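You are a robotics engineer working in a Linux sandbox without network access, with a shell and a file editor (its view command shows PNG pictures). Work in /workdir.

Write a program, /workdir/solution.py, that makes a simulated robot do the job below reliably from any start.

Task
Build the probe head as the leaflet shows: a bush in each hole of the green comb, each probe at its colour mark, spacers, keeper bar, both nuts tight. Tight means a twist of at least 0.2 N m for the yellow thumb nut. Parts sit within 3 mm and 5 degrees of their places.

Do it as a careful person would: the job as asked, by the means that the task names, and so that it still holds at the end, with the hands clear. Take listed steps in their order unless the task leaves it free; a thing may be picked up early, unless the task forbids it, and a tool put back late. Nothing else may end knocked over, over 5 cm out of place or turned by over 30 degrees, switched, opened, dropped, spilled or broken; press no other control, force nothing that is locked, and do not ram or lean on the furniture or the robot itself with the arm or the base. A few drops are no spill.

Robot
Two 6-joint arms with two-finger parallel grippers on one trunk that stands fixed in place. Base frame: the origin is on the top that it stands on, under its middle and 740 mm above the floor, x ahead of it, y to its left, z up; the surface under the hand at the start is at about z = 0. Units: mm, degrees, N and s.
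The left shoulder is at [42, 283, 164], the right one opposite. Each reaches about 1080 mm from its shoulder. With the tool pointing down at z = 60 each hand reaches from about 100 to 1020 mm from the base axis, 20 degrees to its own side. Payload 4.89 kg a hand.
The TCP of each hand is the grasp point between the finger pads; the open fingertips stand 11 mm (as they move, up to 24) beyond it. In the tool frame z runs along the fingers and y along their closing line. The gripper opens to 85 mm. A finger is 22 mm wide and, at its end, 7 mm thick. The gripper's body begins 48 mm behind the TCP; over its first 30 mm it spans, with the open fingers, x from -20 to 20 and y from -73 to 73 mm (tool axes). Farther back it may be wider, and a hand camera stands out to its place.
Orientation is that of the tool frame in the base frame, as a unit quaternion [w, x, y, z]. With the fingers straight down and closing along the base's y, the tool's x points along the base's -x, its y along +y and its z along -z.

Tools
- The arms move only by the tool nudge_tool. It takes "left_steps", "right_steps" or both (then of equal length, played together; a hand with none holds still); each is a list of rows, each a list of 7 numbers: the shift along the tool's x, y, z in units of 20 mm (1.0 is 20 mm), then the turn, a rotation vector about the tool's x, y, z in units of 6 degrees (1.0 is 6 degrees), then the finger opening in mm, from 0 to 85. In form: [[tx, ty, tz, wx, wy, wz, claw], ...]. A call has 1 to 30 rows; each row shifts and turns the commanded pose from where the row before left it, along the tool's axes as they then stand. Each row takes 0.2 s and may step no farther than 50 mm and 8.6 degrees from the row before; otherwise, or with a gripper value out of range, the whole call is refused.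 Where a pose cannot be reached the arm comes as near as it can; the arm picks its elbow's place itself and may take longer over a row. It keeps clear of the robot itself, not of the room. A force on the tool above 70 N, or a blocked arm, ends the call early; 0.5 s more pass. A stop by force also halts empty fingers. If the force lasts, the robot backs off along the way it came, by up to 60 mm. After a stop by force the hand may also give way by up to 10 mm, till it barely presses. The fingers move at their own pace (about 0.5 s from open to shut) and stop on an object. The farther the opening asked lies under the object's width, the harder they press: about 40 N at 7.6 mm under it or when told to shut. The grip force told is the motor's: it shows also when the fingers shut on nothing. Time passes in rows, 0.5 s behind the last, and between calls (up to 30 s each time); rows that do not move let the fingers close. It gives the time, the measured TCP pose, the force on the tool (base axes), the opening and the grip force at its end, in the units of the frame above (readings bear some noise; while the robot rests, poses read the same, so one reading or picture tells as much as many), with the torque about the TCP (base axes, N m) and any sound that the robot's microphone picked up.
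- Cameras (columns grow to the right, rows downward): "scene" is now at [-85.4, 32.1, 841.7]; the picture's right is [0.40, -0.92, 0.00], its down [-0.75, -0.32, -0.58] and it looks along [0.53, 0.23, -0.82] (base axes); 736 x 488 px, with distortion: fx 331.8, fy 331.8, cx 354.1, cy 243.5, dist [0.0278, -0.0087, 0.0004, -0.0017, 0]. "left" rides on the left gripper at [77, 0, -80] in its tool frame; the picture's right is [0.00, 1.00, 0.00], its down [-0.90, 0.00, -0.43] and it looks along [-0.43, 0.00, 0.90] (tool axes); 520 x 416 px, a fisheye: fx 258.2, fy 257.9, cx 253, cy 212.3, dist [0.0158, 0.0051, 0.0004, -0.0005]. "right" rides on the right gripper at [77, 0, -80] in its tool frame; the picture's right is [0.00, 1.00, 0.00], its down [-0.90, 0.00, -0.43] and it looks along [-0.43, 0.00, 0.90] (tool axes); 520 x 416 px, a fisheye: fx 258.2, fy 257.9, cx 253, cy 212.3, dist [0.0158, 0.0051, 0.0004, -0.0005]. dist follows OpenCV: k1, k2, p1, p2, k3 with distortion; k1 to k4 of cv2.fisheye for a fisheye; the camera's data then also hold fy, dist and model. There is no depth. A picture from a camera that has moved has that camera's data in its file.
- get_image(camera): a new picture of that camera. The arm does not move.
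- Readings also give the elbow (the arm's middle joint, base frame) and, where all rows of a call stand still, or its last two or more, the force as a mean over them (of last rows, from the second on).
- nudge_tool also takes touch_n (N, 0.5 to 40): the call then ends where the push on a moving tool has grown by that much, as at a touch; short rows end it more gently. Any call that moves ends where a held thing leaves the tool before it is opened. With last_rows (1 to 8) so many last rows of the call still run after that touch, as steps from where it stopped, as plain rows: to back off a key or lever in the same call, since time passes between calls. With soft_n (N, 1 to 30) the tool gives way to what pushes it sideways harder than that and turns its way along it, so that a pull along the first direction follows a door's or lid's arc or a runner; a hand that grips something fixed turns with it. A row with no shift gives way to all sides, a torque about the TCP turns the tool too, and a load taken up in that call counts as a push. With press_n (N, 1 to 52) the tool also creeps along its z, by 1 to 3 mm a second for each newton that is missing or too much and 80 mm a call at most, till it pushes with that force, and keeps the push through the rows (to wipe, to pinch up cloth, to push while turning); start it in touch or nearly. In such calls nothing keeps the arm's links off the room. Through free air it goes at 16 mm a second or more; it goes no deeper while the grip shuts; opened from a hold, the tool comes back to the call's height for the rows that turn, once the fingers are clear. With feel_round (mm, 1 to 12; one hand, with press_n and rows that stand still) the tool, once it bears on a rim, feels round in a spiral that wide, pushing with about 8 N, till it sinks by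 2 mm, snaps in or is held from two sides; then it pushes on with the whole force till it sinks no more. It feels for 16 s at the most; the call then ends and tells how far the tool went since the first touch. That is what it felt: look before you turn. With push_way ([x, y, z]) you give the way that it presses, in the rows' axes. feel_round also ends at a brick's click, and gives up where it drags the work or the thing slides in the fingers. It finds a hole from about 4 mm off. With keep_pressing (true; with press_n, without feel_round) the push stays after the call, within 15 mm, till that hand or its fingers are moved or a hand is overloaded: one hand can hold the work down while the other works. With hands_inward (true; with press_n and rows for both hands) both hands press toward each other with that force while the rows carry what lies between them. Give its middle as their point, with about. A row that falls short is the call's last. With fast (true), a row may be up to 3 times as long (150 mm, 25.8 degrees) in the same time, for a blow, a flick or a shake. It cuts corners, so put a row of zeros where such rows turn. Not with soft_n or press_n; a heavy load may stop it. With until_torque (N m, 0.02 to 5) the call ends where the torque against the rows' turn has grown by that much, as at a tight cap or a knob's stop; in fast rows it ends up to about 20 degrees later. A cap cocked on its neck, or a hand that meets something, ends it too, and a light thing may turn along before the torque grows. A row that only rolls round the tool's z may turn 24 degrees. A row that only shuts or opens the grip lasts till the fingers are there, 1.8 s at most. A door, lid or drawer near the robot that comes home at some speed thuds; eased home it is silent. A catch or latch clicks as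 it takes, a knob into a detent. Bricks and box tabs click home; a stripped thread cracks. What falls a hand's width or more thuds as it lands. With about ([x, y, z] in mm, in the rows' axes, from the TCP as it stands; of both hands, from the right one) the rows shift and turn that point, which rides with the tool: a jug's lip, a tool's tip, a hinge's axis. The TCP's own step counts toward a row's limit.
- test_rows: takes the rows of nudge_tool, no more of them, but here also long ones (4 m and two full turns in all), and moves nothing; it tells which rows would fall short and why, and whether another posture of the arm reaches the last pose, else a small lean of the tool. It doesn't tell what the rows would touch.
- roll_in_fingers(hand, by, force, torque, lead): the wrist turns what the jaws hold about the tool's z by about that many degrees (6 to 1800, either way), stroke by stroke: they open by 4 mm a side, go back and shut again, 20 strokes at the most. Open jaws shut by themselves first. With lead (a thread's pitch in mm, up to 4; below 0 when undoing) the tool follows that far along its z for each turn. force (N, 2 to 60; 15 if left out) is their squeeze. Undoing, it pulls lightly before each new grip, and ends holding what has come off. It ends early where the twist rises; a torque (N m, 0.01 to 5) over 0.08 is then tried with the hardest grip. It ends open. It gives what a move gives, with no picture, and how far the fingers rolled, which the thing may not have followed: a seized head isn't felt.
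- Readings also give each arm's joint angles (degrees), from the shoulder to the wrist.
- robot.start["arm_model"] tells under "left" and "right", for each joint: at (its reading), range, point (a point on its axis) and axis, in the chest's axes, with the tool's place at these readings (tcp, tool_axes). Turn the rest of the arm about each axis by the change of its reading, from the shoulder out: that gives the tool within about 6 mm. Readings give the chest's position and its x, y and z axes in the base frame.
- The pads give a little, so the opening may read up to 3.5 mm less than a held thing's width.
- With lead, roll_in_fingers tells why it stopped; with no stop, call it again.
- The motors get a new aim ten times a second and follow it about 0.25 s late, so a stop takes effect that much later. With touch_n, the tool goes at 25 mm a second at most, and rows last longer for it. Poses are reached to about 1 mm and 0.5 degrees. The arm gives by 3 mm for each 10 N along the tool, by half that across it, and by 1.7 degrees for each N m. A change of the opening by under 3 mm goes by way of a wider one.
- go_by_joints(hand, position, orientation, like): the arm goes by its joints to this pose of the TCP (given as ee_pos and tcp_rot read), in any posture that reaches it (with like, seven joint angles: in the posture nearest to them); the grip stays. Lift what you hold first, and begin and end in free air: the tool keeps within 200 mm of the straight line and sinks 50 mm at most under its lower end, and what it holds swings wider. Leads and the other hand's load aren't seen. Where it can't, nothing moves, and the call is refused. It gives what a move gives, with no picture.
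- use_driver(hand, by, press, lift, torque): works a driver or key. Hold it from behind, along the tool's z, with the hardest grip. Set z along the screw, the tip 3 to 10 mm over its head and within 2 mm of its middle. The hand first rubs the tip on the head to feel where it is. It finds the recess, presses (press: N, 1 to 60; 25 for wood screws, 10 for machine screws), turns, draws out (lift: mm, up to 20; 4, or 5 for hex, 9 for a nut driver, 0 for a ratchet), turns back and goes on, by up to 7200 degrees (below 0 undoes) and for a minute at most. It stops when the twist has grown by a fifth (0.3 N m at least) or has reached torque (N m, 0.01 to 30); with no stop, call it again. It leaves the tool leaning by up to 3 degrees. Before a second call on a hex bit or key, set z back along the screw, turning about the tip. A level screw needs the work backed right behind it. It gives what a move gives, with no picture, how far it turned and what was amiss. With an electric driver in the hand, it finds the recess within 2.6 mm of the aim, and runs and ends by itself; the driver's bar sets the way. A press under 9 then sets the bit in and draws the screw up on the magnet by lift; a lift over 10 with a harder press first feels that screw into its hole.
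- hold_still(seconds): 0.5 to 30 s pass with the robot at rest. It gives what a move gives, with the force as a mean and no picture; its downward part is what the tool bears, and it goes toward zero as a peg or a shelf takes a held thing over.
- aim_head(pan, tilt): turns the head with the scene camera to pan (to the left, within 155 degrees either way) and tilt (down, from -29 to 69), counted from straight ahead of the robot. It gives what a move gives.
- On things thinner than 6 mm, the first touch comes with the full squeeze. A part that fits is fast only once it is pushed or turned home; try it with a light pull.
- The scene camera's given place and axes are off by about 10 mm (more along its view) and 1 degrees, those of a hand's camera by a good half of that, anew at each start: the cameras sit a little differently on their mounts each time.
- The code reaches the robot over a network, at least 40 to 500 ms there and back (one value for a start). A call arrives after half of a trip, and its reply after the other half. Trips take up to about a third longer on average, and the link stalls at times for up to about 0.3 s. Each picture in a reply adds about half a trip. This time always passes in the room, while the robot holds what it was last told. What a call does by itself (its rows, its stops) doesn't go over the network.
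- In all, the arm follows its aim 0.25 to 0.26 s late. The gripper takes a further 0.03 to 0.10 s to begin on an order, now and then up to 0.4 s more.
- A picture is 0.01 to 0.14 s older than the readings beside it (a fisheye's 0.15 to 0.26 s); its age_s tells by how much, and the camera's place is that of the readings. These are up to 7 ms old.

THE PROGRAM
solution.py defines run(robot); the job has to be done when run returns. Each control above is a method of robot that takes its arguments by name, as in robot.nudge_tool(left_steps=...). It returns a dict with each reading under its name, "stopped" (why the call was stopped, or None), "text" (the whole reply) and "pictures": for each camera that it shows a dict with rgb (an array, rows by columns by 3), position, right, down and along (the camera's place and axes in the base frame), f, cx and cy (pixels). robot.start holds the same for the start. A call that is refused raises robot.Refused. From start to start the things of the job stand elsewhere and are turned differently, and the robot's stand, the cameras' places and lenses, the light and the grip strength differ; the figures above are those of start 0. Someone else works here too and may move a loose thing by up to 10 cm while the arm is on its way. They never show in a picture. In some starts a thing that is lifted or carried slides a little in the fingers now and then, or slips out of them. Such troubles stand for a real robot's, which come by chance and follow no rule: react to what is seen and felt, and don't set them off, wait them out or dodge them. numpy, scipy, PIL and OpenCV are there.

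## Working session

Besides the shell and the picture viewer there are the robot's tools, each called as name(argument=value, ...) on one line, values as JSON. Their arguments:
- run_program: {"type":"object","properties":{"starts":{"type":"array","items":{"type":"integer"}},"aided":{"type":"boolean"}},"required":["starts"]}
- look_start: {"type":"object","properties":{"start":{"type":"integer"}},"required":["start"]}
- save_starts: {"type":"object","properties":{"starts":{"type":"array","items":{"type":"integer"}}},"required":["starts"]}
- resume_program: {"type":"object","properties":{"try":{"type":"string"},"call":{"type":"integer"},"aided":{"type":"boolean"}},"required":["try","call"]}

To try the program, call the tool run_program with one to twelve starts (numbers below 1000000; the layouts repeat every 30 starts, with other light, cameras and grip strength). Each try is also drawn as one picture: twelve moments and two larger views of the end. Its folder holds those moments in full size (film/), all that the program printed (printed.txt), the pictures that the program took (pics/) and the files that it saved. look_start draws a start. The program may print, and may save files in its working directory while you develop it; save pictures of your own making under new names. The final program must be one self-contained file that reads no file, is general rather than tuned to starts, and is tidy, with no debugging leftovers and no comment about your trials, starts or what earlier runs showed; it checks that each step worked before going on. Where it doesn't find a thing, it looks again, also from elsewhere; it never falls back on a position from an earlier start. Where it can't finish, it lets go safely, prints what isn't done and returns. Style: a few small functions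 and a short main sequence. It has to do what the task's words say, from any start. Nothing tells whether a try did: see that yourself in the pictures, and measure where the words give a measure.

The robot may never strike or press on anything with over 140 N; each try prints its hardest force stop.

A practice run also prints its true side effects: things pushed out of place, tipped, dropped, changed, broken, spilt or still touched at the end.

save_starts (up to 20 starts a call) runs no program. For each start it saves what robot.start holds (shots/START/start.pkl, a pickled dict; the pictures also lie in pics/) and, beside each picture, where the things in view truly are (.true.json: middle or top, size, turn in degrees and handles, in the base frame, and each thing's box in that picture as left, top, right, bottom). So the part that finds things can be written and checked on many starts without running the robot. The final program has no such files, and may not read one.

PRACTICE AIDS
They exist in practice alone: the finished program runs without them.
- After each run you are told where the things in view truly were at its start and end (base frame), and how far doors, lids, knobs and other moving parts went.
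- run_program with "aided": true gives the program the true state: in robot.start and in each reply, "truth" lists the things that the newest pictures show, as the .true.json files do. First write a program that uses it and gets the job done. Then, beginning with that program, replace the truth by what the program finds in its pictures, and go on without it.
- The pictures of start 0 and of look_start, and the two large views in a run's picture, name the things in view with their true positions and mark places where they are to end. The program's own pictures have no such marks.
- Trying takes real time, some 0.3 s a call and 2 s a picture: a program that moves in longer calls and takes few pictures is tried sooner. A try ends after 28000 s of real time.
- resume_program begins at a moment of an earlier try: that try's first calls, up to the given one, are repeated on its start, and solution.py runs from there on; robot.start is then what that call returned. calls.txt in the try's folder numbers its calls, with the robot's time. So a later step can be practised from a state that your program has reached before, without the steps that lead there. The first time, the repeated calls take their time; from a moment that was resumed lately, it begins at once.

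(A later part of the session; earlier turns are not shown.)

View /tmp/a.png

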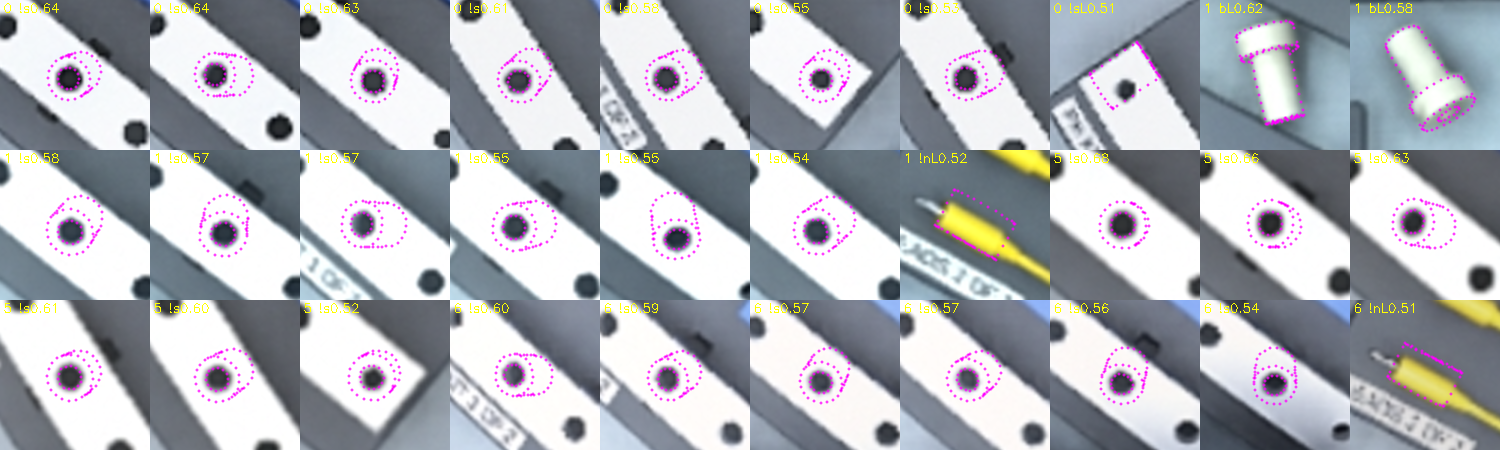

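```bash
cd /workdir; ls -la . dev; cat dev/p1_geom.py dev/p2_shapes.py
```

```text
.:
total 56
drwxr-xr-x  7 agent agent  4096 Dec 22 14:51 .
drwxr-xr-x 22 root  root   4096 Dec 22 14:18 ..
drwxr-xr-x  2 agent agent  4096 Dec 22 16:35 dev
drwxr-xr-x  2 agent agent  4096 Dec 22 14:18 pics
drwxr-xr-x 22 agent agent  4096 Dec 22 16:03 runs
drwxr-xr-x 22 agent agent  4096 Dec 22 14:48 shots
-rw-r--r--  1 agent agent 20616 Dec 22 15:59 solution.py
drwxr-xr-x  3 agent agent  4096 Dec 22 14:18 start0
-rw-r--r--  1 agent agent   537 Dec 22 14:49 tools_show.py

dev:
total 108
drwxr-xr-x 2 agent agent  4096 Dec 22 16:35 .
drwxr-xr-x 7 agent agent  4096 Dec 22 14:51 ..
-rw-r--r-- 1 agent agent  1632 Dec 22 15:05 ba.py
-rw-r--r-- 1 agent agent  2903 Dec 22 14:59 base0.py
-rw-r--r-- 1 agent agent  1243 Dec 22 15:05 cam.py
-rw-r--r-- 1 agent agent  2960 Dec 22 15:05 combfit.py
-rw-r--r-- 1 agent agent   695 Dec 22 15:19 crop.py
-rw-r--r-- 1 agent agent  6799 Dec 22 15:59 data1.py
-rw-r--r-- 1 agent agent   241 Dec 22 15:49 f.sh
-rw-r--r-- 1 agent agent   702 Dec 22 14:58 mont.py
-rw-r--r-- 1 agent agent  3510 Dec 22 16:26 mounts.pkl
-rw-r--r-- 1 agent agent  3493 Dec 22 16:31 off.py
-rw-r--r-- 1 agent agent  1001 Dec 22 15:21 ortho.py
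-rw-r--r-- 1 agent agent  1520 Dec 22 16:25 p1_geom.py
-rw-r--r-- 1 agent agent  8457 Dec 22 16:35 p2_shapes.py
-rw-r--r-- 1 agent agent 13944 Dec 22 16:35 p3_sight.py
-rw-r--r-- 1 agent agent  4233 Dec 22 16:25 p4_arm.py
-rwxr-xr-x 1 agent agent   191 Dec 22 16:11 pr.sh
-rw-r--r-- 1 agent agent  2033 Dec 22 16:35 t_survey.py
-rw-r--r-- 1 agent agent  1740 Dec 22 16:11 tail.py
"""Builds the probe head of the leaflet: bushes, probes, spacers, keeper bar and thumb nuts."""
import itertools

import cv2
import numpy as np
from scipy.optimize import least_squares
from scipy.spatial.transform import Rotation

inv, norm = np.linalg.inv, np.linalg.norm


class GiveUp(Exception):
    """The job cannot be carried on."""


# ---------------------------------------------------------------- frames (4 x 4; mm, degrees)

def frame(pos=(0, 0, 0), turn=(0, 0, 0)):
    pose = np.eye(4)
    pose[:3, :3] = Rotation.from_rotvec(np.radians(turn)).as_matrix()
    pose[:3, 3] = pos
    return pose


def flat(x, y, yaw=0, z=0):
    return frame((x, y, z), (0, 0, yaw))


def raised(pose, by):
    pose = pose.copy()
    pose[2, 3] += by
    return pose


def apply(pose, points):
    return points @ np.swapaxes(pose[..., :3, :3], -1, -2) + pose[..., None, :3, 3]


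def bearing(vector):
    return np.degrees(np.arctan2(vector[1], vector[0]))


def along(angle):
    return np.array([np.cos(np.radians(angle)), np.sin(np.radians(angle))])


def wrap(angle):
    return (angle + 180) % 360 - 180


def unit(vectors):
    return vectors / (norm(vectors, axis=-1, keepdims=True) + 1e-9)


def tool_pose(pos, yaw, pitch=0):
    """Fingers down, camera behind them as seen along yaw; pitch swings the fingers forward."""
    return frame(pos, (0, 0, yaw)) @ frame(turn=(0, 180 - pitch, 0))


def attitude(tool):
    yaw = bearing(tool[:3, 1]) - 90
    return yaw, bearing((-tool[2, 2], tool[:2, 2] @ along(yaw)))


# ---------------------------------------------------------------- shapes

def box(x, y, bottom, top, half_x, half_y):
    return x, y, bottom, top, half_x, half_y, 0


def rod(x, y, bottom, top, radius):
    return x, y, bottom, top, 0, 0, radius


def ring(x, y, z, radius):
    """Points on a level circle, each followed by its tangent."""
    a = np.linspace(0, 2 * np.pi, int(8 + 1.4 * radius), endpoint=False)
    return np.c_[x + radius * np.cos(a), y + radius * np.sin(a), z + 0 * a, -np.sin(a), np.cos(a), 0 * a]


def border(x, y, z, half_x, half_y):
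    """Points on a level rectangle, each followed by its tangent."""
    def spread(half):
        return np.linspace(-1, 1, int(2 * np.sqrt(half)) - 1)[:, None] * (half - 2.5)
    return np.vstack([[x, y + s * half_y, z, 1, 0, 0] + spread(half_x) * np.eye(6)[0] for s in (-1, 1)] +
                     [[x + s * half_x, y, z, 0, 1, 0] + spread(half_y) * np.eye(6)[1] for s in (-1, 1)])


class Shape:
    """Boxes and upright rods, with holes and marks drawn on them; serves both sight and clearance."""

    def __init__(self, solids, drawn=()):
        self.solids, self.drawn = np.array(solids, float), list(drawn)
        lines, flanks = list(drawn), [np.zeros((0, 4))]
        for x, y, bottom, top, half_x, half_y, radius in solids:
            if radius:
                lines += [ring(x, y, bottom, radius), ring(x, y, top, radius)]
                heights = np.linspace(bottom + 2, top - 2, int((top - bottom) / 3.5))
                flanks += [[[x, y, z, side * radius] for z in heights for side in (-1, 1)]]
            else:
                lines.append(border(x, y, top, half_x, half_y))
        self.lines, self.flanks = np.vstack(lines), np.vstack(flanks)

    def plus(self, solids=(), drawn=()):
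        return Shape([*self.solids, *solids], [*self.drawn, *drawn])

    def edges(self, eye):
        """The edge points that an eye sees, and their tangents (all in the shape's own frame)."""
        centre, radius = self.flanks[:, :2], self.flanks[:, 3:]
        toward = eye[:2] - centre
        lean = radius / np.maximum(norm(toward, axis=1, keepdims=True), np.abs(radius))
        rim = centre + radius * (lean * unit(toward) + np.sqrt(1 - lean ** 2) * unit(toward)[:, ::-1] * (-1, 1))
        flanks = np.c_[rim, self.flanks[:, 2], np.tile((0, 0, 1), (len(rim), 1))]
        edges = np.vstack([self.lines, flanks])
        edges = edges[~self.hides(edges[:, :3], eye)]
        return edges[:, :3], edges[:, 3:]

    def hides(self, points, eye, swell=-0.25):
        """Whether the shape stands between each point and the eye."""
        x, y, bottom, top, half_x, half_y, radius = self.solids.T
        half = np.c_[half_x + radius, half_y + radius, (top - bottom) / 2] + swell
        start, way = points[:, None] - np.c_[x, y, (top + bottom) / 2], (eye - points)[:, None] + 1e-9
        ends = np.stack([(-half - start) / way, (half - start) / way])
        enter, leave = ends.min(0).max(-1).clip(0), ends.max(0).min(-1).clip(None, 1)
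        nearest = np.clip(-(start * way)[..., :2].sum(-1) / (way[..., :2] ** 2).sum(-1), enter, leave)
        inside = norm((start + nearest[..., None] * way)[..., :2], axis=-1) < radius + swell
        return ((enter < leave) & (inside | (radius == 0))).any(1)

    def gap(self, points):
        """Distance of each point from the shape; below zero inside it."""
        x, y, bottom, top, half_x, half_y, radius = self.solids.T
        dx, dy = np.abs(points[:, :1] - x) - half_x, np.abs(points[:, 1:2] - y) - half_y
        sideways = np.hypot(dx.clip(0), dy.clip(0)) + np.maximum(dx, dy).clip(None, 0) - radius
        return np.maximum(sideways, np.maximum(bottom - points[:, 2:], points[:, 2:] - top)).min(1)

    def skin(self, step):
        """Points spread over the surface."""
        points = []
        for x, y, bottom, top, half_x, half_y, radius in self.solids:
            half = np.array([half_x + radius, half_y + radius, (top - bottom) / 2])
            grid = np.stack(np.meshgrid(*[np.linspace(-1, 1, int(2 * h / step) + 2) for h in half]), -1).reshape(-1, 3)
            grid = grid[np.abs(grid).max(1) == 1]
            if radius:
                grid[:, :2] = unit(grid[:, :2]) * np.abs(grid[:, :2]).max(1, keepdims=True)
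            points.append(grid * half + (x, y, (top + bottom) / 2))
        return np.vstack(points)


class Thing:
    """A shape at a pose; the loose parts also have a kind."""

    def __init__(self, shape, pose, kind=None, score=0):
        self.shape, self.pose, self.kind, self.score = shape, pose, kind, score

    def gap(self, points):
        return self.shape.gap(apply(inv(self.pose), points))

    def skin(self, step):
        return apply(self.pose, self.shape.skin(step))

    def edges(self, eye):
        points, tangents = self.shape.edges((inv(self.pose) @ (*eye, 1))[:3])
        return apply(self.pose, points), tangents @ self.pose[:3, :3].T

    @property
    def middle(self):
        solids = self.shape.solids
        return (self.pose @ (0, 0, (solids[:, 2].min() + solids[:, 3].max()) / 2, 1))[:3]


def fingertip(opening):
    """How far the fingertips stand beyond the TCP."""
    return np.interp(opening, (35, 50, 60, 85), (24, 21, 19, 11))


def hand_shape(opening):
    """The gripper with its camera, in the tool frame."""
    tip, half = fingertip(opening), opening / 2
    fingers = [part for side in (-1, 1) for part in (
        box(0, side * (half + 4), tip - 14, tip, 11, 4),
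        box(0, side * (half + 7), tip - 38, tip - 14, 11, 7),
        box(0, side * (half + 16), tip - 56, tip - 38, 15, 16))]
    return Shape(fingers + [box(0, 0, -90, -48, 20, max(half + 32, 66)), rod(0, 0, -200, -70, 40),
                            box(69, 0, -110, -66, 31, 22), box(-48, 0, -130, -90, 10, 20)])


HOLES, STUDS = (-90, -54, -18, 18, 54, 90), (-128, 128)
COMB_TOP, STUD_TOP, MARK_Y = 56, 98, -17.7
COMB = Shape([box(0, 0, 16, COMB_TOP, 146, 22), box(0, 0, 0, 16, 147.2, 49)] +
             [rod(x, 0, COMB_TOP, STUD_TOP, 4) for x in STUDS],
             [ring(x, 0, COMB_TOP, 8.2) for x in HOLES] + [border(x, MARK_Y, COMB_TOP, 7, 3.7) for x in HOLES])
PLUNGERS = Shape([box(0, 36, 16, 39, 97, 14)])
BAR = Shape([box(0, 0, 0, 8, 142, 15)], [ring(x, 0, 8, 5.5) for x in HOLES] + [ring(x, 0, 8, 4.5) for x in STUDS])
SEATS = [(x, y) for x in (-30, 30) for y in (-60, 0, 60)]
BUSH_RACK = Shape([box(0, 0, 8, 38, 55, 85), box(-40, 40, 0, 8, 100, 150)], [ring(x, y, 38, 8.5) for x, y in SEATS])
PROBE_RACK = Shape([box(0, 0, 8, 54, 55, 85), box(-40, -40, 0, 8, 100, 150)], [ring(x, y, 54, 8.5) for x, y in SEATS])


class Kind:
    """A sort of round part, with z up its axis from the end that goes in first.

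    It is gripped at the height grip, sinks into its hole by sunk, and its colour lies between the two tints."""

    def __init__(self, name, solids, bore, grip, sunk, tints):
        self.name, self.grip, self.sunk, self.tints = name, grip, sunk, tints
        self.length, self.radii = solids[-1][3], [solid[6] for solid in solids]
        ends = [ring(0, 0, z, bore) for z in (0, self.length) if bore]
        self.shape, self.head = Shape(solids, ends), Shape([s for s in solids if s[2] >= sunk], ends[1:])

    def seated(self, pose):
        """The part as it shows when it sits in a hole whose mouth is at the pose."""
        return Thing(self.head, raised(pose, -self.sunk), self)

    def standing(self, floor):
        ways = [frame((0, 0, floor)), frame((0, 0, floor + self.length), (0, 180, 0))]
        return [Thing(self.shape, pose, self) for pose in ways[:2 if self.sunk else 1] if self.length < 50]

    def lying(self, floor):
        slope = np.degrees(np.arctan2(max(self.radii) - min(self.radii), self.sunk or 1))
        pose = frame((-self.length / 2, 0, floor + min(self.radii)), (0, 90 - slope, 0))
        return [Thing(self.shape, flat(0, 0, yaw) @ pose, self)
                for yaw in range(0, 360 if self.sunk else 180, 12 if self.length < 50 else 6)]


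BUSH = Kind("bush", [rod(0, 0, 0, 28, 8), rod(0, 0, 28, 38, 12)], 5, 33, 28, ((-0.03, -0.4, -0.9), (0.35, 0.06, 2)))
PROBE = Kind("probe", [rod(0, 0, 0, 44, 4), rod(0, 0, 44, 58, 8.5), rod(0, 0, 58, 79, 4)], 0, 51, 44,
             ((-0.2, -0.4, -3), (2, 0.4, 0)))
SPACER = Kind("spacer", [rod(0, 0, 0, 24, 9)], 4.6, 17, 0, ((-0.1, -0.13, -1.1), (0.2, 0.2, 1)))
NUT = Kind("nut", [rod(0, 0, 0, 16, 13.8)], 4.2, 10, 0, ((0, -2.5, -1), (0.6, -0.4, 2)))
```

```bash
cd /workdir; cat dev/p3_sight.py
```

```text
# ---------------------------------------------------------------- sight

CAMERA = frame((77, 0, -80), (0, -25.5, 0)) @ frame(turn=(0, 0, 90))


def sample(image, pixels, method=cv2.INTER_LINEAR):
    """The image's values at these pixels; zero outside it."""
    count = pixels.size // 2
    grid = np.resize(pixels.astype(np.float32), (count // 256 + 1, 256, 2))
    values = cv2.remap(image, grid, None, method).reshape(-1, *image.shape[2:])
    return values[:count].reshape(*pixels.shape[:-1], *image.shape[2:])


def edge_field(image, noise=None):
    """For each pixel, how clearly an edge runs through it and which way (as a doubled angle); and the noise."""
    smooth = cv2.GaussianBlur(image, None, 0.7)
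    dx, dy = (cv2.Sobel(smooth, -1, *order, scale=1 / 8) for order in ((1, 0), (0, 1)))
    field = np.dstack([(dx * dx - dy * dy).sum(2), (2 * dx * dy).sum(2), (dx * dx + dy * dy).sum(2)])
    field = cv2.GaussianBlur(field, None, 0.7)
    noise = noise or float(np.sqrt(np.percentile(field[20:250, 80:-80, 2], 25)))
    return field[..., :2] / (field[..., 2:] + (3 * noise) ** 2), noise


def doubled(normals):
    return np.c_[normals[:, 0] ** 2 - normals[:, 1] ** 2, 2 * normals[:, 0] * normals[:, 1]]


class View:
    """One picture of a hand's fisheye camera."""

    def __init__(self, picture, arm):
        axes = Rotation.from_matrix(np.transpose([picture[key] for key in ("right", "down", "along")]))
        self.arm, self.told = arm, frame(picture["position"], axes.as_rotvec(degrees=True))
        self.focal, self.centre = np.array([picture["f"], picture["fy"]]), np.array([picture["cx"], picture["cy"]])
        self.bend = [*picture["dist"][::-1], 1]
        self.image = np.log(picture["rgb"].astype(np.float32) + 20)
        self.field, self.noise = edge_field(self.image)
        self.fingers = Shape([*hand_shape(arm.width).solids[:6], box(0, 0, -90, -58, 20, 60)])
        self.mask()

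    @property
    def tool(self):
        return raised(self.told, self.arm.level) @ inv(CAMERA)

    @property
    def pose(self):
        return raised(self.told, self.arm.level) @ self.arm.mount

    def mask(self, *things):
        """Leaves out the picture's rim and what the fingers and these things cover."""
        height, width = self.image.shape[:2]
        pixels = np.stack(np.meshgrid(np.arange(1.5, width, 4), np.arange(1.5, height, 4)), -1)
        eye, shut = self.pose[:3, 3], norm(pixels - self.centre, axis=-1) > 1.06 * self.focal[0]
        for thing in (Thing(self.fingers, self.tool), *things):
            local = apply(inv(thing.pose), np.vstack([eye, eye + 400 * self.rays(pixels).reshape(-1, 3)]))
            shut |= thing.shape.hides(local[1:], local[0], swell=1).reshape(shut.shape)
        shut[[0, -1]] = shut[:, [0, -1]] = True
        self.open = cv2.resize((~shut).astype(np.float32), (width, height)).round()
        return self

    def project(self, points):
        local = apply(inv(self.pose), points)
        radius = np.hypot(local[..., 0], local[..., 1]) + 1e-9
        angle = np.arctan2(radius, local[..., 2])
        return local[..., :2] * (angle * np.polyval(self.bend, angle ** 2) / radius)[..., None] * self.focal + self.centre

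    def rays(self, pixels):
        offset = (pixels - self.centre) / self.focal
        angle = bent = norm(offset, axis=-1, keepdims=True)
        for _ in range(4):
            angle = bent / np.polyval(self.bend, angle ** 2)
        return np.concatenate([unit(offset) * np.sin(angle), np.cos(angle)], -1) @ self.pose[:3, :3].T

    def sees(self, point):
        return sample(self.open, self.project(point[None]))[0] == 1

    def outline(self, thing):
        """The thing's edge points as seen from here, their normals in the picture, and how broadside they show."""
        eye = self.pose[:3, 3]
        points, tangents = thing.edges(eye)
        broadside = norm(np.cross(tangents, unit(points - eye)), axis=1)
        return points, unit(self.project(points + tangents / 10) - self.project(points))[:, ::-1] * (-1, 1), broadside

    def agreement(self, thing, shifts):
        """For each shift of the thing: the sum of its edges' support, and how many of them are in sight."""
        points, normals, broadside = self.outline(thing)
        pixels = self.project(points + shifts[:, None])
        weight = sample(self.open, pixels) * broadside ** 2
        return ((sample(self.field, pixels) * doubled(normals)).sum(-1) * weight).sum(-1), weight.sum(-1)

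    def misses(self, thing, reach):
        """Edge points, their pixels per mm across the edge, and how far off the picture's edge lies."""
        points, normals, broadside = self.outline(thing)
        pixels, steps = self.project(points), np.arange(-reach - 1, reach + 1.1, 0.5)
        profile = sample(self.image, pixels[:, None] + normals[:, None] * steps[:, None], cv2.INTER_CUBIC)
        contrast, steps = norm(profile[:, 3:] - profile[:, :-3], axis=2), steps[1:-2] + 0.25
        peak = (contrast[:, 1:-1] >= contrast[:, :-2]) & (contrast[:, 1:-1] >= contrast[:, 2:])
        merit = peak * np.sqrt(contrast[:, 1:-1]) * np.exp(-(steps[1:-1] / reach) ** 2)
        best = merit.argmax(1) + 1
        a, b, c = (contrast[np.arange(len(best)), best + i] for i in (-1, 0, 1))
        miss = steps[best] + 0.25 * (a - c) / np.minimum(a - 2 * b + c, -1e-6)
        slope = np.stack([((self.project(points + e) - pixels) * normals).sum(1) for e in np.eye(3)], 1)
        good = peak.any(1) & (b > 5 * self.noise) & (broadside > 0.5) & (sample(self.open, pixels) == 1)
        return points[good], slope[good], miss[good]


def score(thing, views, shifts=np.zeros((1, 3))):
    """How well the pictures bear the thing out at each shift: near 1 if it is there, near 0 if not."""
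    support, count = np.sum([view.agreement(thing, shifts) for view in views], 0)
    return support / (count + 8)


def colour(points, views):
    """The colour at these points against the bench's: red and blue over green, and brightness (logarithms)."""
    values = [np.zeros((1, 3))]
    for view in views:
        pixels = view.project(points)
        values.append(sample(view.image, pixels)[sample(view.open, pixels) == 1] - view.arm.grey)
    red, green, blue = np.vstack(values).T
    return np.median([red - green, blue - green, green], axis=1)


def part_colour(part, views):
    _, _, bottom, top, _, _, radius = max(part.shape.solids, key=lambda solid: solid[6])
    return colour(apply(part.pose, ring(0, 0, (bottom + top) / 2, 0.72 * radius)[:, :3]), views)


def has_its_colour(part, views):
    tint = part_colour(part, views)
    return (tint > part.kind.tints[0]).all() and (tint < part.kind.tints[1]).all()


def effect(points, slope, axes):
    """How a small motion along and about these axes moves the edge points across their edges."""
    slope = slope @ axes[:3, :3]
    return np.c_[slope, np.radians(np.cross(apply(inv(axes), points), slope))]


def solve(effects, misses, give, gone, tolerance):
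    """The motion that best removes the misses, heedless of outliers and held back by the give."""
    step, stiffness = np.zeros(len(give)), 1 / (np.array(give, float) ** 2 + 1e-9)
    for _ in range(8):
        weighted = effects.T / (tolerance ** 2 + (misses - effects @ step) ** 2)
        step = np.linalg.solve(weighted @ effects + np.diag(stiffness), weighted @ misses - stiffness * gone)
    return step


def fit(thing, views, give, reaches=(4, 3, 2, 2), axes=None):
    """The thing, moved until its edges lie on those of the pictures."""
    turned, gone = np.eye(4) if axes is None else frame(-axes[:3, 3]) @ axes, np.zeros(6)
    for reach in reaches:
        axes = frame(thing.middle) @ turned
        points, slope, misses = map(np.concatenate, zip(*[view.misses(thing, reach) for view in views]))
        step = solve(effect(points, slope, axes), misses, give, gone, reach / 4)
        thing, gone = Thing(thing.shape, axes @ frame(step[:3], step[3:]) @ inv(axes) @ thing.pose, thing.kind), gone + step
    thing.score = score(thing, views)[0]
    return thing


def search(things, views, span, step):
    """The best of the things, each tried at level shifts up to the span."""
    grid = np.arange(-span, span + 0.1, step)
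    shifts = np.array([(x, y, 0) for x in grid for y in grid])
    scores = np.array([score(thing, views, shifts) for thing in things])
    best, shift = np.unravel_index(scores.argmax(), scores.shape)
    return Thing(things[best].shape, frame(shifts[shift]) @ things[best].pose, things[best].kind, scores.max())


class Survey:
    """Several views laid over one another on level planes, to find things anywhere in an area."""

    def __init__(self, views, corner, far_corner, step=1.25):
        self.views, self.step, self.levels = views, step, {}
        self.grid = np.stack(np.meshgrid(*[np.arange(a, b, step) for a, b in zip(corner, far_corner)]), -1)

    def level(self, z):
        """The views' mean edge field on the plane at this height."""
        if z not in self.levels:
            points = np.dstack([self.grid, np.full(self.grid.shape[:2], z)])
            total, weights = 0, 0.2
            for view in self.views:
                pixels = view.project(points).astype(np.float32)
                steepness = unit(view.pose[:3, 3] - points)[..., 2:].astype(np.float32)
                weight = cv2.remap(view.open, pixels, None, cv2.INTER_LINEAR)[..., None] * steepness.clip(0) ** 3
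                field, _ = edge_field(cv2.remap(view.image, pixels, None, cv2.INTER_LINEAR), view.noise)
                total, weights = total + field * weight, weights + weight
            self.levels[z] = cv2.split(total / weights)
        return self.levels[z]

    def match(self, thing):
        """How well the thing's outline from above fits when it is shifted to each place of the area."""
        points, tangents = thing.edges(np.array([0, 0, 1e5]))
        level = np.percentile(points[np.abs(tangents[:, 2]) < 0.1, 2], 65)
        keep = (np.abs(points[:, 2] - level) < 12) & (np.abs(tangents[:, 2]) < 0.7)
        cells = (points[keep, :2] / self.step).round().astype(int)
        half = np.abs(cells).max()
        kernel = np.zeros((2 * half + 1, 2 * half + 1, 2), np.float32)
        np.add.at(kernel, (cells[:, 1] + half, cells[:, 0] + half), -doubled(unit(tangents[keep, :2])) / len(cells))
        return sum(cv2.filter2D(field, -1, part, borderType=cv2.BORDER_CONSTANT)
                   for field, part in zip(self.level(4 * round(level / 4)), cv2.split(kernel)))

    def peaks(self, things, count):
        """The likeliest places, each with the thing (given at the origin) that suits it best."""
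        best, which = np.zeros(self.grid.shape[:2], np.float32), np.zeros(self.grid.shape[:2], int)
        for index, thing in enumerate(things):
            match = self.match(thing)
            which[match > best], best = index, np.maximum(best, match)
        tops = np.argwhere((best > 0.12) & (best == cv2.dilate(best, np.ones((13, 13)))))
        tops = sorted(map(tuple, tops), key=lambda top: -best[top])[:count]
        return [Thing(things[which[top]].shape, flat(*self.grid[top]) @ things[which[top]].pose,
                      things[which[top]].kind, best[top]) for top in tops]


LEVEL = (10, 10, 0, 0, 0, 10)


def find_flat(shape, z, views, corner, far_corner):
    """Finds a large thing that lies level with its foot at height z."""
    guesses = Survey(views, corner, far_corner, 3).peaks([Thing(shape, flat(0, 0, yaw, z)) for yaw in range(0, 180, 3)], 5)
    turned = [Thing(shape, guess.pose @ flat(0, 0, yaw)) for guess in guesses for yaw in (0, 180)]
    return max((fit(guess, views, LEVEL) for guess in turned), key=lambda thing: thing.score, default=None)


def find_parts(survey, seated, fixtures, floors):
    """The round parts in the survey's area: those of the seated ones that are there, and all loose ones."""
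    guesses = [guess for kind in (BUSH, PROBE, SPACER, NUT) for ways in (kind.standing, kind.lying) for floor in floors
               for guess in survey.peaks(ways(floor), 25)
               if all(fixture.gap(guess.skin(8)).min() > -4 for fixture in fixtures)]
    found = []
    for guess in seated + guesses:
        views = [view for view in survey.views if view.sees(guess.middle)]
        if views and has_its_colour(guess, views):
            part = fit(guess, views, (1, 1, 1, 1, 1, 0) if guess in seated else (3, 3, 2, 5, 5, 10), (3, 3, 2, 2))
            part.tint = part_colour(part, views)
            found.append(part)
    parts = []
    for part in sorted(found, key=lambda part: -part.score):
        if part.score > 0.4 and all(other.gap(part.middle[None])[0] > 6 for other in parts):
            parts.append(part)
    return parts


def calibrate(arm, comb, views):
    """Works out how the camera sits on the hand from views of the comb; gives the comb's true pose."""
    seen = []
    for view in views:
        own = search([Thing(comb.shape, comb.pose @ flat(0, 0, yaw, z)) for yaw in (-4, -2, 0, 2, 4) for z in (-6, 0, 6)],
                     [view], 24, 2)
        own = fit(own, [view], (8, 8, 8, 2, 2, 3), (5, 4, 3, 2, 2))
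        points = view.misses(own, 2)[0]
        if own.score > 0.35:
            seen.append((view, apply(inv(own.pose), points), view.project(points)))

    def errors(x):
        arm.mount, arm.level = frame(x[:3], x[3:6]), x[6]
        return np.concatenate([(view.project(apply(comb.pose @ flat(*x[7:]), points)) - pixels).ravel()
                               for view, points, pixels in seen] + [x[:7] / (5, 5, 5, 1, 1, 1, 1)])

    x = least_squares(errors, np.zeros(10), loss="cauchy", f_scale=0.7).x
    arm.grey = np.median(np.vstack([view.image[view.open == 1] for view in views]), axis=0)
    spread = np.median(np.abs(errors(x)))
    comb = fit(Thing(comb.shape, comb.pose @ flat(*x[7:])), [view.mask() for view in views], LEVEL, (2, 2))
    return comb, len(seen), spread, x
```

```bash
cd /workdir; cat dev/p4_arm.py dev/tail.py dev/off.py
```

```text
# ---------------------------------------------------------------- arms

class Arm:
    """Moves one hand from its measured pose along arcs round its own base."""

    def __init__(self, robot, name):
        self.robot, self.name, self.side = robot, name, 1 if name == "left" else -1
        self.base = np.array(robot.start["arm_model"][name]["point"][0][:2], float)
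        self.mount, self.level = np.eye(4), 0
        self.opening, self.parked = 85, False
        self.read(robot.start)

    def read(self, reply):
        w, x, y, z = reply[self.name + "_tcp_rot"]
        turn = Rotation.from_quat((x, y, z, w)).as_rotvec(degrees=True)
        self.pose = raised(frame(reply[self.name + "_ee_pos"], turn), self.level)
        self.width = reply[self.name + "_grip_width"]
        return reply

    def reach(self, point):
        return norm(point[..., :2] - self.base, axis=-1)

    def heading(self, point):
        """Direction of the arm's plane when its wrist is over this point."""
        return bearing(point[:2] - self.base) + self.side * np.degrees(np.arcsin(min(1, 134 / self.reach(point))))

    def wrist(self, tool):
        """The middles of the wrist's three housings, and the angle of the last joint."""
        centre = tool[:3, 3] - 242 * tool[:3, 2]
        across = np.append(along(self.heading(centre) + 90), 0)
        out = unit(np.cross(tool[:3, 2], across))
        knuckle = centre - 100 * out
        return np.array([centre, knuckle, knuckle + self.side * 127 * across]), bearing(-out @ tool[:3, :2])

    def path(self, targets, pace=45):
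        """Poses, one for each row, that lead through the targets without winding the wrist past its stop."""
        def polar(tool):
            yaw, pitch = attitude(tool)
            heading = self.heading(self.wrist(tool)[0][0])
            return np.array([self.reach(tool[:3, 3]), bearing(tool[:2, 3] - self.base), tool[2, 3],
                             heading + wrap(yaw - heading), pitch])

        poses = [self.pose]
        for a, b in itertools.pairwise(map(polar, [self.pose, *targets])):
            length = norm(((b - a)[0], np.radians((b - a)[1]) * max(a[0], b[0]), (b - a)[2]))
            count = int(max(length / pace, norm((b - a)[3:]) / 8)) + 1
            for radius, angle, z, yaw, pitch in np.linspace(a, b, count + 1)[1:]:
                poses.append(tool_pose((*(self.base + radius * along(angle)), z), yaw, pitch))
        return poses

    def rows(self, poses):
        steps = [inv(a) @ b for a, b in itertools.pairwise(poses)]
        return [np.r_[s[:3, 3] / 20, Rotation.from_matrix(s[:3, :3]).as_rotvec(degrees=True) / 6,
                      self.opening].tolist() for s in steps]

    def can_reach(self, *targets):
        poses = self.path(targets)
        poses = [poses[i] for i in np.unique(np.linspace(0, len(poses) - 1, 31).round().astype(int))]
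        return "fall short" not in self.robot.test_rows(**{self.name + "_steps": self.rows(poses)})["text"]

    def play(self, rows, **options):
        """Runs the rows; tells whether they all ran in full."""
        for first in range(0, len(rows), 30):
            reply = self.read(self.robot.nudge_tool(**{self.name + "_steps": rows[first:first + 30]}, **options))
            if reply["stopped"] or "out of reach" in reply["text"]:
                return False
        return True

    def rest(self, count):
        return [[0, 0, 0, 0, 0, 0, self.opening]] * count

    def move(self, *targets, opening=None, pace=45, settle=1, **options):
        self.opening, self.parked = self.opening if opening is None else float(opening), False
        return self.play(self.rows(self.path(targets, pace)) + self.rest(settle), **options)

    def grip(self, opening):
        self.opening = float(opening)
        self.play(self.rest(1))

    def route(self, target, height):
        """Up to the height, across, and down to the target."""
        stops = [raised(pose, height - pose[2, 3]) for pose in (self.pose, target) if pose[2, 3] < height - 5]
        return stops + [target]

    def look(self, held=None):
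        view = View(self.robot.get_image(camera=self.name)["pictures"][self.name], self, held)
        self.pose = view.tool
        return view



# ================================================================ development wrapper
import pickle as _pickle, time as _time, traceback as _tb
np.set_printoptions(precision=1, suppress=True, linewidth=200)
_LOG = []
class _Spy:
    def __init__(s, robot):
        s._r = robot; s.start = robot.start; s.Refused = robot.Refused; s.n = 0; s.t = 0
        _LOG.append(('start', {}, s.strip(robot.start)))
    def strip(s, rep):
        out = dict(rep)
        if out.get('pictures'):
            out['pictures'] = {k: {**v, 'rgb': cv2.imencode('.png', v['rgb'])[1]} for k, v in out['pictures'].items()}
        return out
    def __getattr__(s, name):
        def call(**kw):
            rep = getattr(s._r, name)(**kw); s.n += 1; s.t = rep.get('time', s.t)
            _LOG.append((name, dict(kw, tag=TAG[0]), s.strip(rep)))
            known = ('time', 'left_', 'right_', 'chest', 'head pan', 'left joints', 'right joints')
            more = ' | '.join(l for l in rep['text'].split('\n') if not l.startswith(known))
            if name not in ('get_image', 'test_rows') and more:
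                more = more.replace("the force on the tool changed by as much as was asked; the commanded pose now lies on the row's line, as far along as the tool got", 'TOUCH')
                print('   #%d %.0fs' % (s.n, s.t), name, more[:260])
            return rep
        return call
TAG = ['']; SPY = [None]
def dbg(*a): print('#%d %.0fs' % (SPY[0].n, SPY[0].t), *a)
_run = run
def run(robot):
    SPY[0] = _Spy(robot); t = _time.process_time()
    try: _run(SPY[0])
    except Exception: print(_tb.format_exc())
    finally:
        _pickle.dump(_LOG, open('log.pkl', 'wb'))
        dbg('cpu %.0f' % (_time.process_time() - t)); print('.' * 1500)
import pickle,time,sys,glob
for f in sorted(glob.glob('/workdir/dev/p[0-9]_*.py')): exec(compile(open(f).read(),f,'exec'))
np.set_printoptions(precision=2,suppress=True,linewidth=200)
def load(run):
    log=pickle.load(open(f'/workdir/runs/{run}/log.pkl','rb'))
    class R: start=log[0][2]
    arms={n:Arm(R,n) for n in('left','right')}; views=[]
    for i,(name,kw,rep) in enumerate(log):
        if 'left_ee_pos' in rep:
            for a in arms.values(): a.read(rep)
        if name=='get_image':
            a=arms[kw['camera']]; p=dict(rep['pictures'][a.name]); p['rgb']=cv2.imdecode(p['rgb'],1)
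            v=View(p,a); v.tag=kw['tag']; v.truth=rep.get('truth'); v.rgb=p['rgb']; v.n=i; v.width=a.width; views.append(v)
    return arms,views,log
def draw(v,things=(),sc=2,box=None,mask=False,dots=True):
    im=cv2.resize(v.rgb[...,::-1],None,fx=sc,fy=sc,interpolation=cv2.INTER_CUBIC)
    if mask: im[cv2.resize(v.open,None,fx=sc,fy=sc)<0.5,2]=160
    for t in things:
        for u in v.project(v.outline(t)[0]): cv2.circle(im,tuple(np.clip(np.round((u+.5)*sc-.5),-9999,9999).astype(int)),1 if sc>2.5 else 0,(255,0,255),-1)
    if box is not None:
        c=((v.project(np.array([box[0]],float))[0]+.5)*sc).astype(int); h=int(box[1]*sc); im=cv2.getRectSubPix(im,(2*h,2*h),(float(c[0]),float(c[1])))
    return im[::-1,::-1].copy()
def mont(ims,cols,out='/tmp/a.png',labels=None):
    ims=list(ims)
    for im,l in zip(ims,labels or []): cv2.putText(im,str(l),(3,12),0,0.42,(0,255,255),1)
    while len(ims)%cols: ims.append(np.zeros_like(ims[0]))
    cv2.imwrite(out,np.vstack([np.hstack(ims[i:i+cols]) for i in range(0,len(ims),cols)]))
def loadc(s,run='007'):
    arms,views,log=load(f'{run}_start{s}'); M=pickle.load(open('/workdir/dev/mounts.pkl','rb'))
    for n in arms:
        if (s,n) in M: arms[n].mount,arms[n].level=M[s,n]
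    for v in views: v.mask()
    for a in arms.values():
        vs=[v for v in views if v.tag=='calib' and v.arm is a]
        if vs: a.grey=np.median(np.vstack([v.image[v.open==1] for v in vs]),axis=0)
    return arms,views,log
def tcomb(truth):
    tr=[t for t in truth if 'comb' in t['name']]
    return Thing(COMB,flat(*tr[0]['centre'][:2],tr[0]['yaw'])) if tr else None

SH={'bush':BUSH,'probe':PROBE,'spacer':SPACER,'nut':NUT}
def tparts(truth):
    out=[]
    for t in truth:
        k=[k for k in SH if k in t['name'] and 'comb' not in t['name'] and 'board' not in t['name']]
        if k: out.append((SH[k[0]],np.array(t['centre'],float),t['yaw'],t['tilt'],t['name']))
    return out
def at(kind,mid,yaw=0,tilt=0):
    sh=kind.shape; return Thing(sh,flat(mid[0],mid[1],yaw,mid[2])@frame(turn=(0,tilt,0))@frame((0,0,-sh.solids[:,3].max()/2)),kind)
def ortho(vs,z,x0,x1,y0,y1,sc=1.0,grid=50,origin=(0,0)):
    X,Y=np.meshgrid(np.arange(x1,x0,-1/sc),np.arange(y1,y0,-1/sc),indexing='ij'); P=np.dstack([X+origin[0],Y+origin[1],X*0+z]); tot=0;W=1e-9
    for v in vs:
        uv=v.project(P).astype(np.float32); w=(cv2.remap(v.open,uv,None,1)*unit(v.pose[:3,3]-P)[...,2].clip(0)**4)[...,None]
        tot=tot+cv2.remap(v.rgb[...,::-1].copy(),uv,None,cv2.INTER_CUBIC)*w; W=W+w
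    im=(tot/W).astype(np.uint8)
    for x in range(int(np.ceil(x0/grid))*grid,int(x1),grid):
        r=int((x1-x)*sc); im[r:r+1,::4]=(0,255,255); cv2.putText(im,str(x),(0,r),0,0.4,(0,255,255))
    for y in range(int(np.ceil(y0/grid))*grid,int(y1),grid):
        r=int((y1-y)*sc); im[::4,r:r+1]=(0,255,255); cv2.putText(im,str(y),(r,10),0,0.4,(0,255,255))
    return im
```

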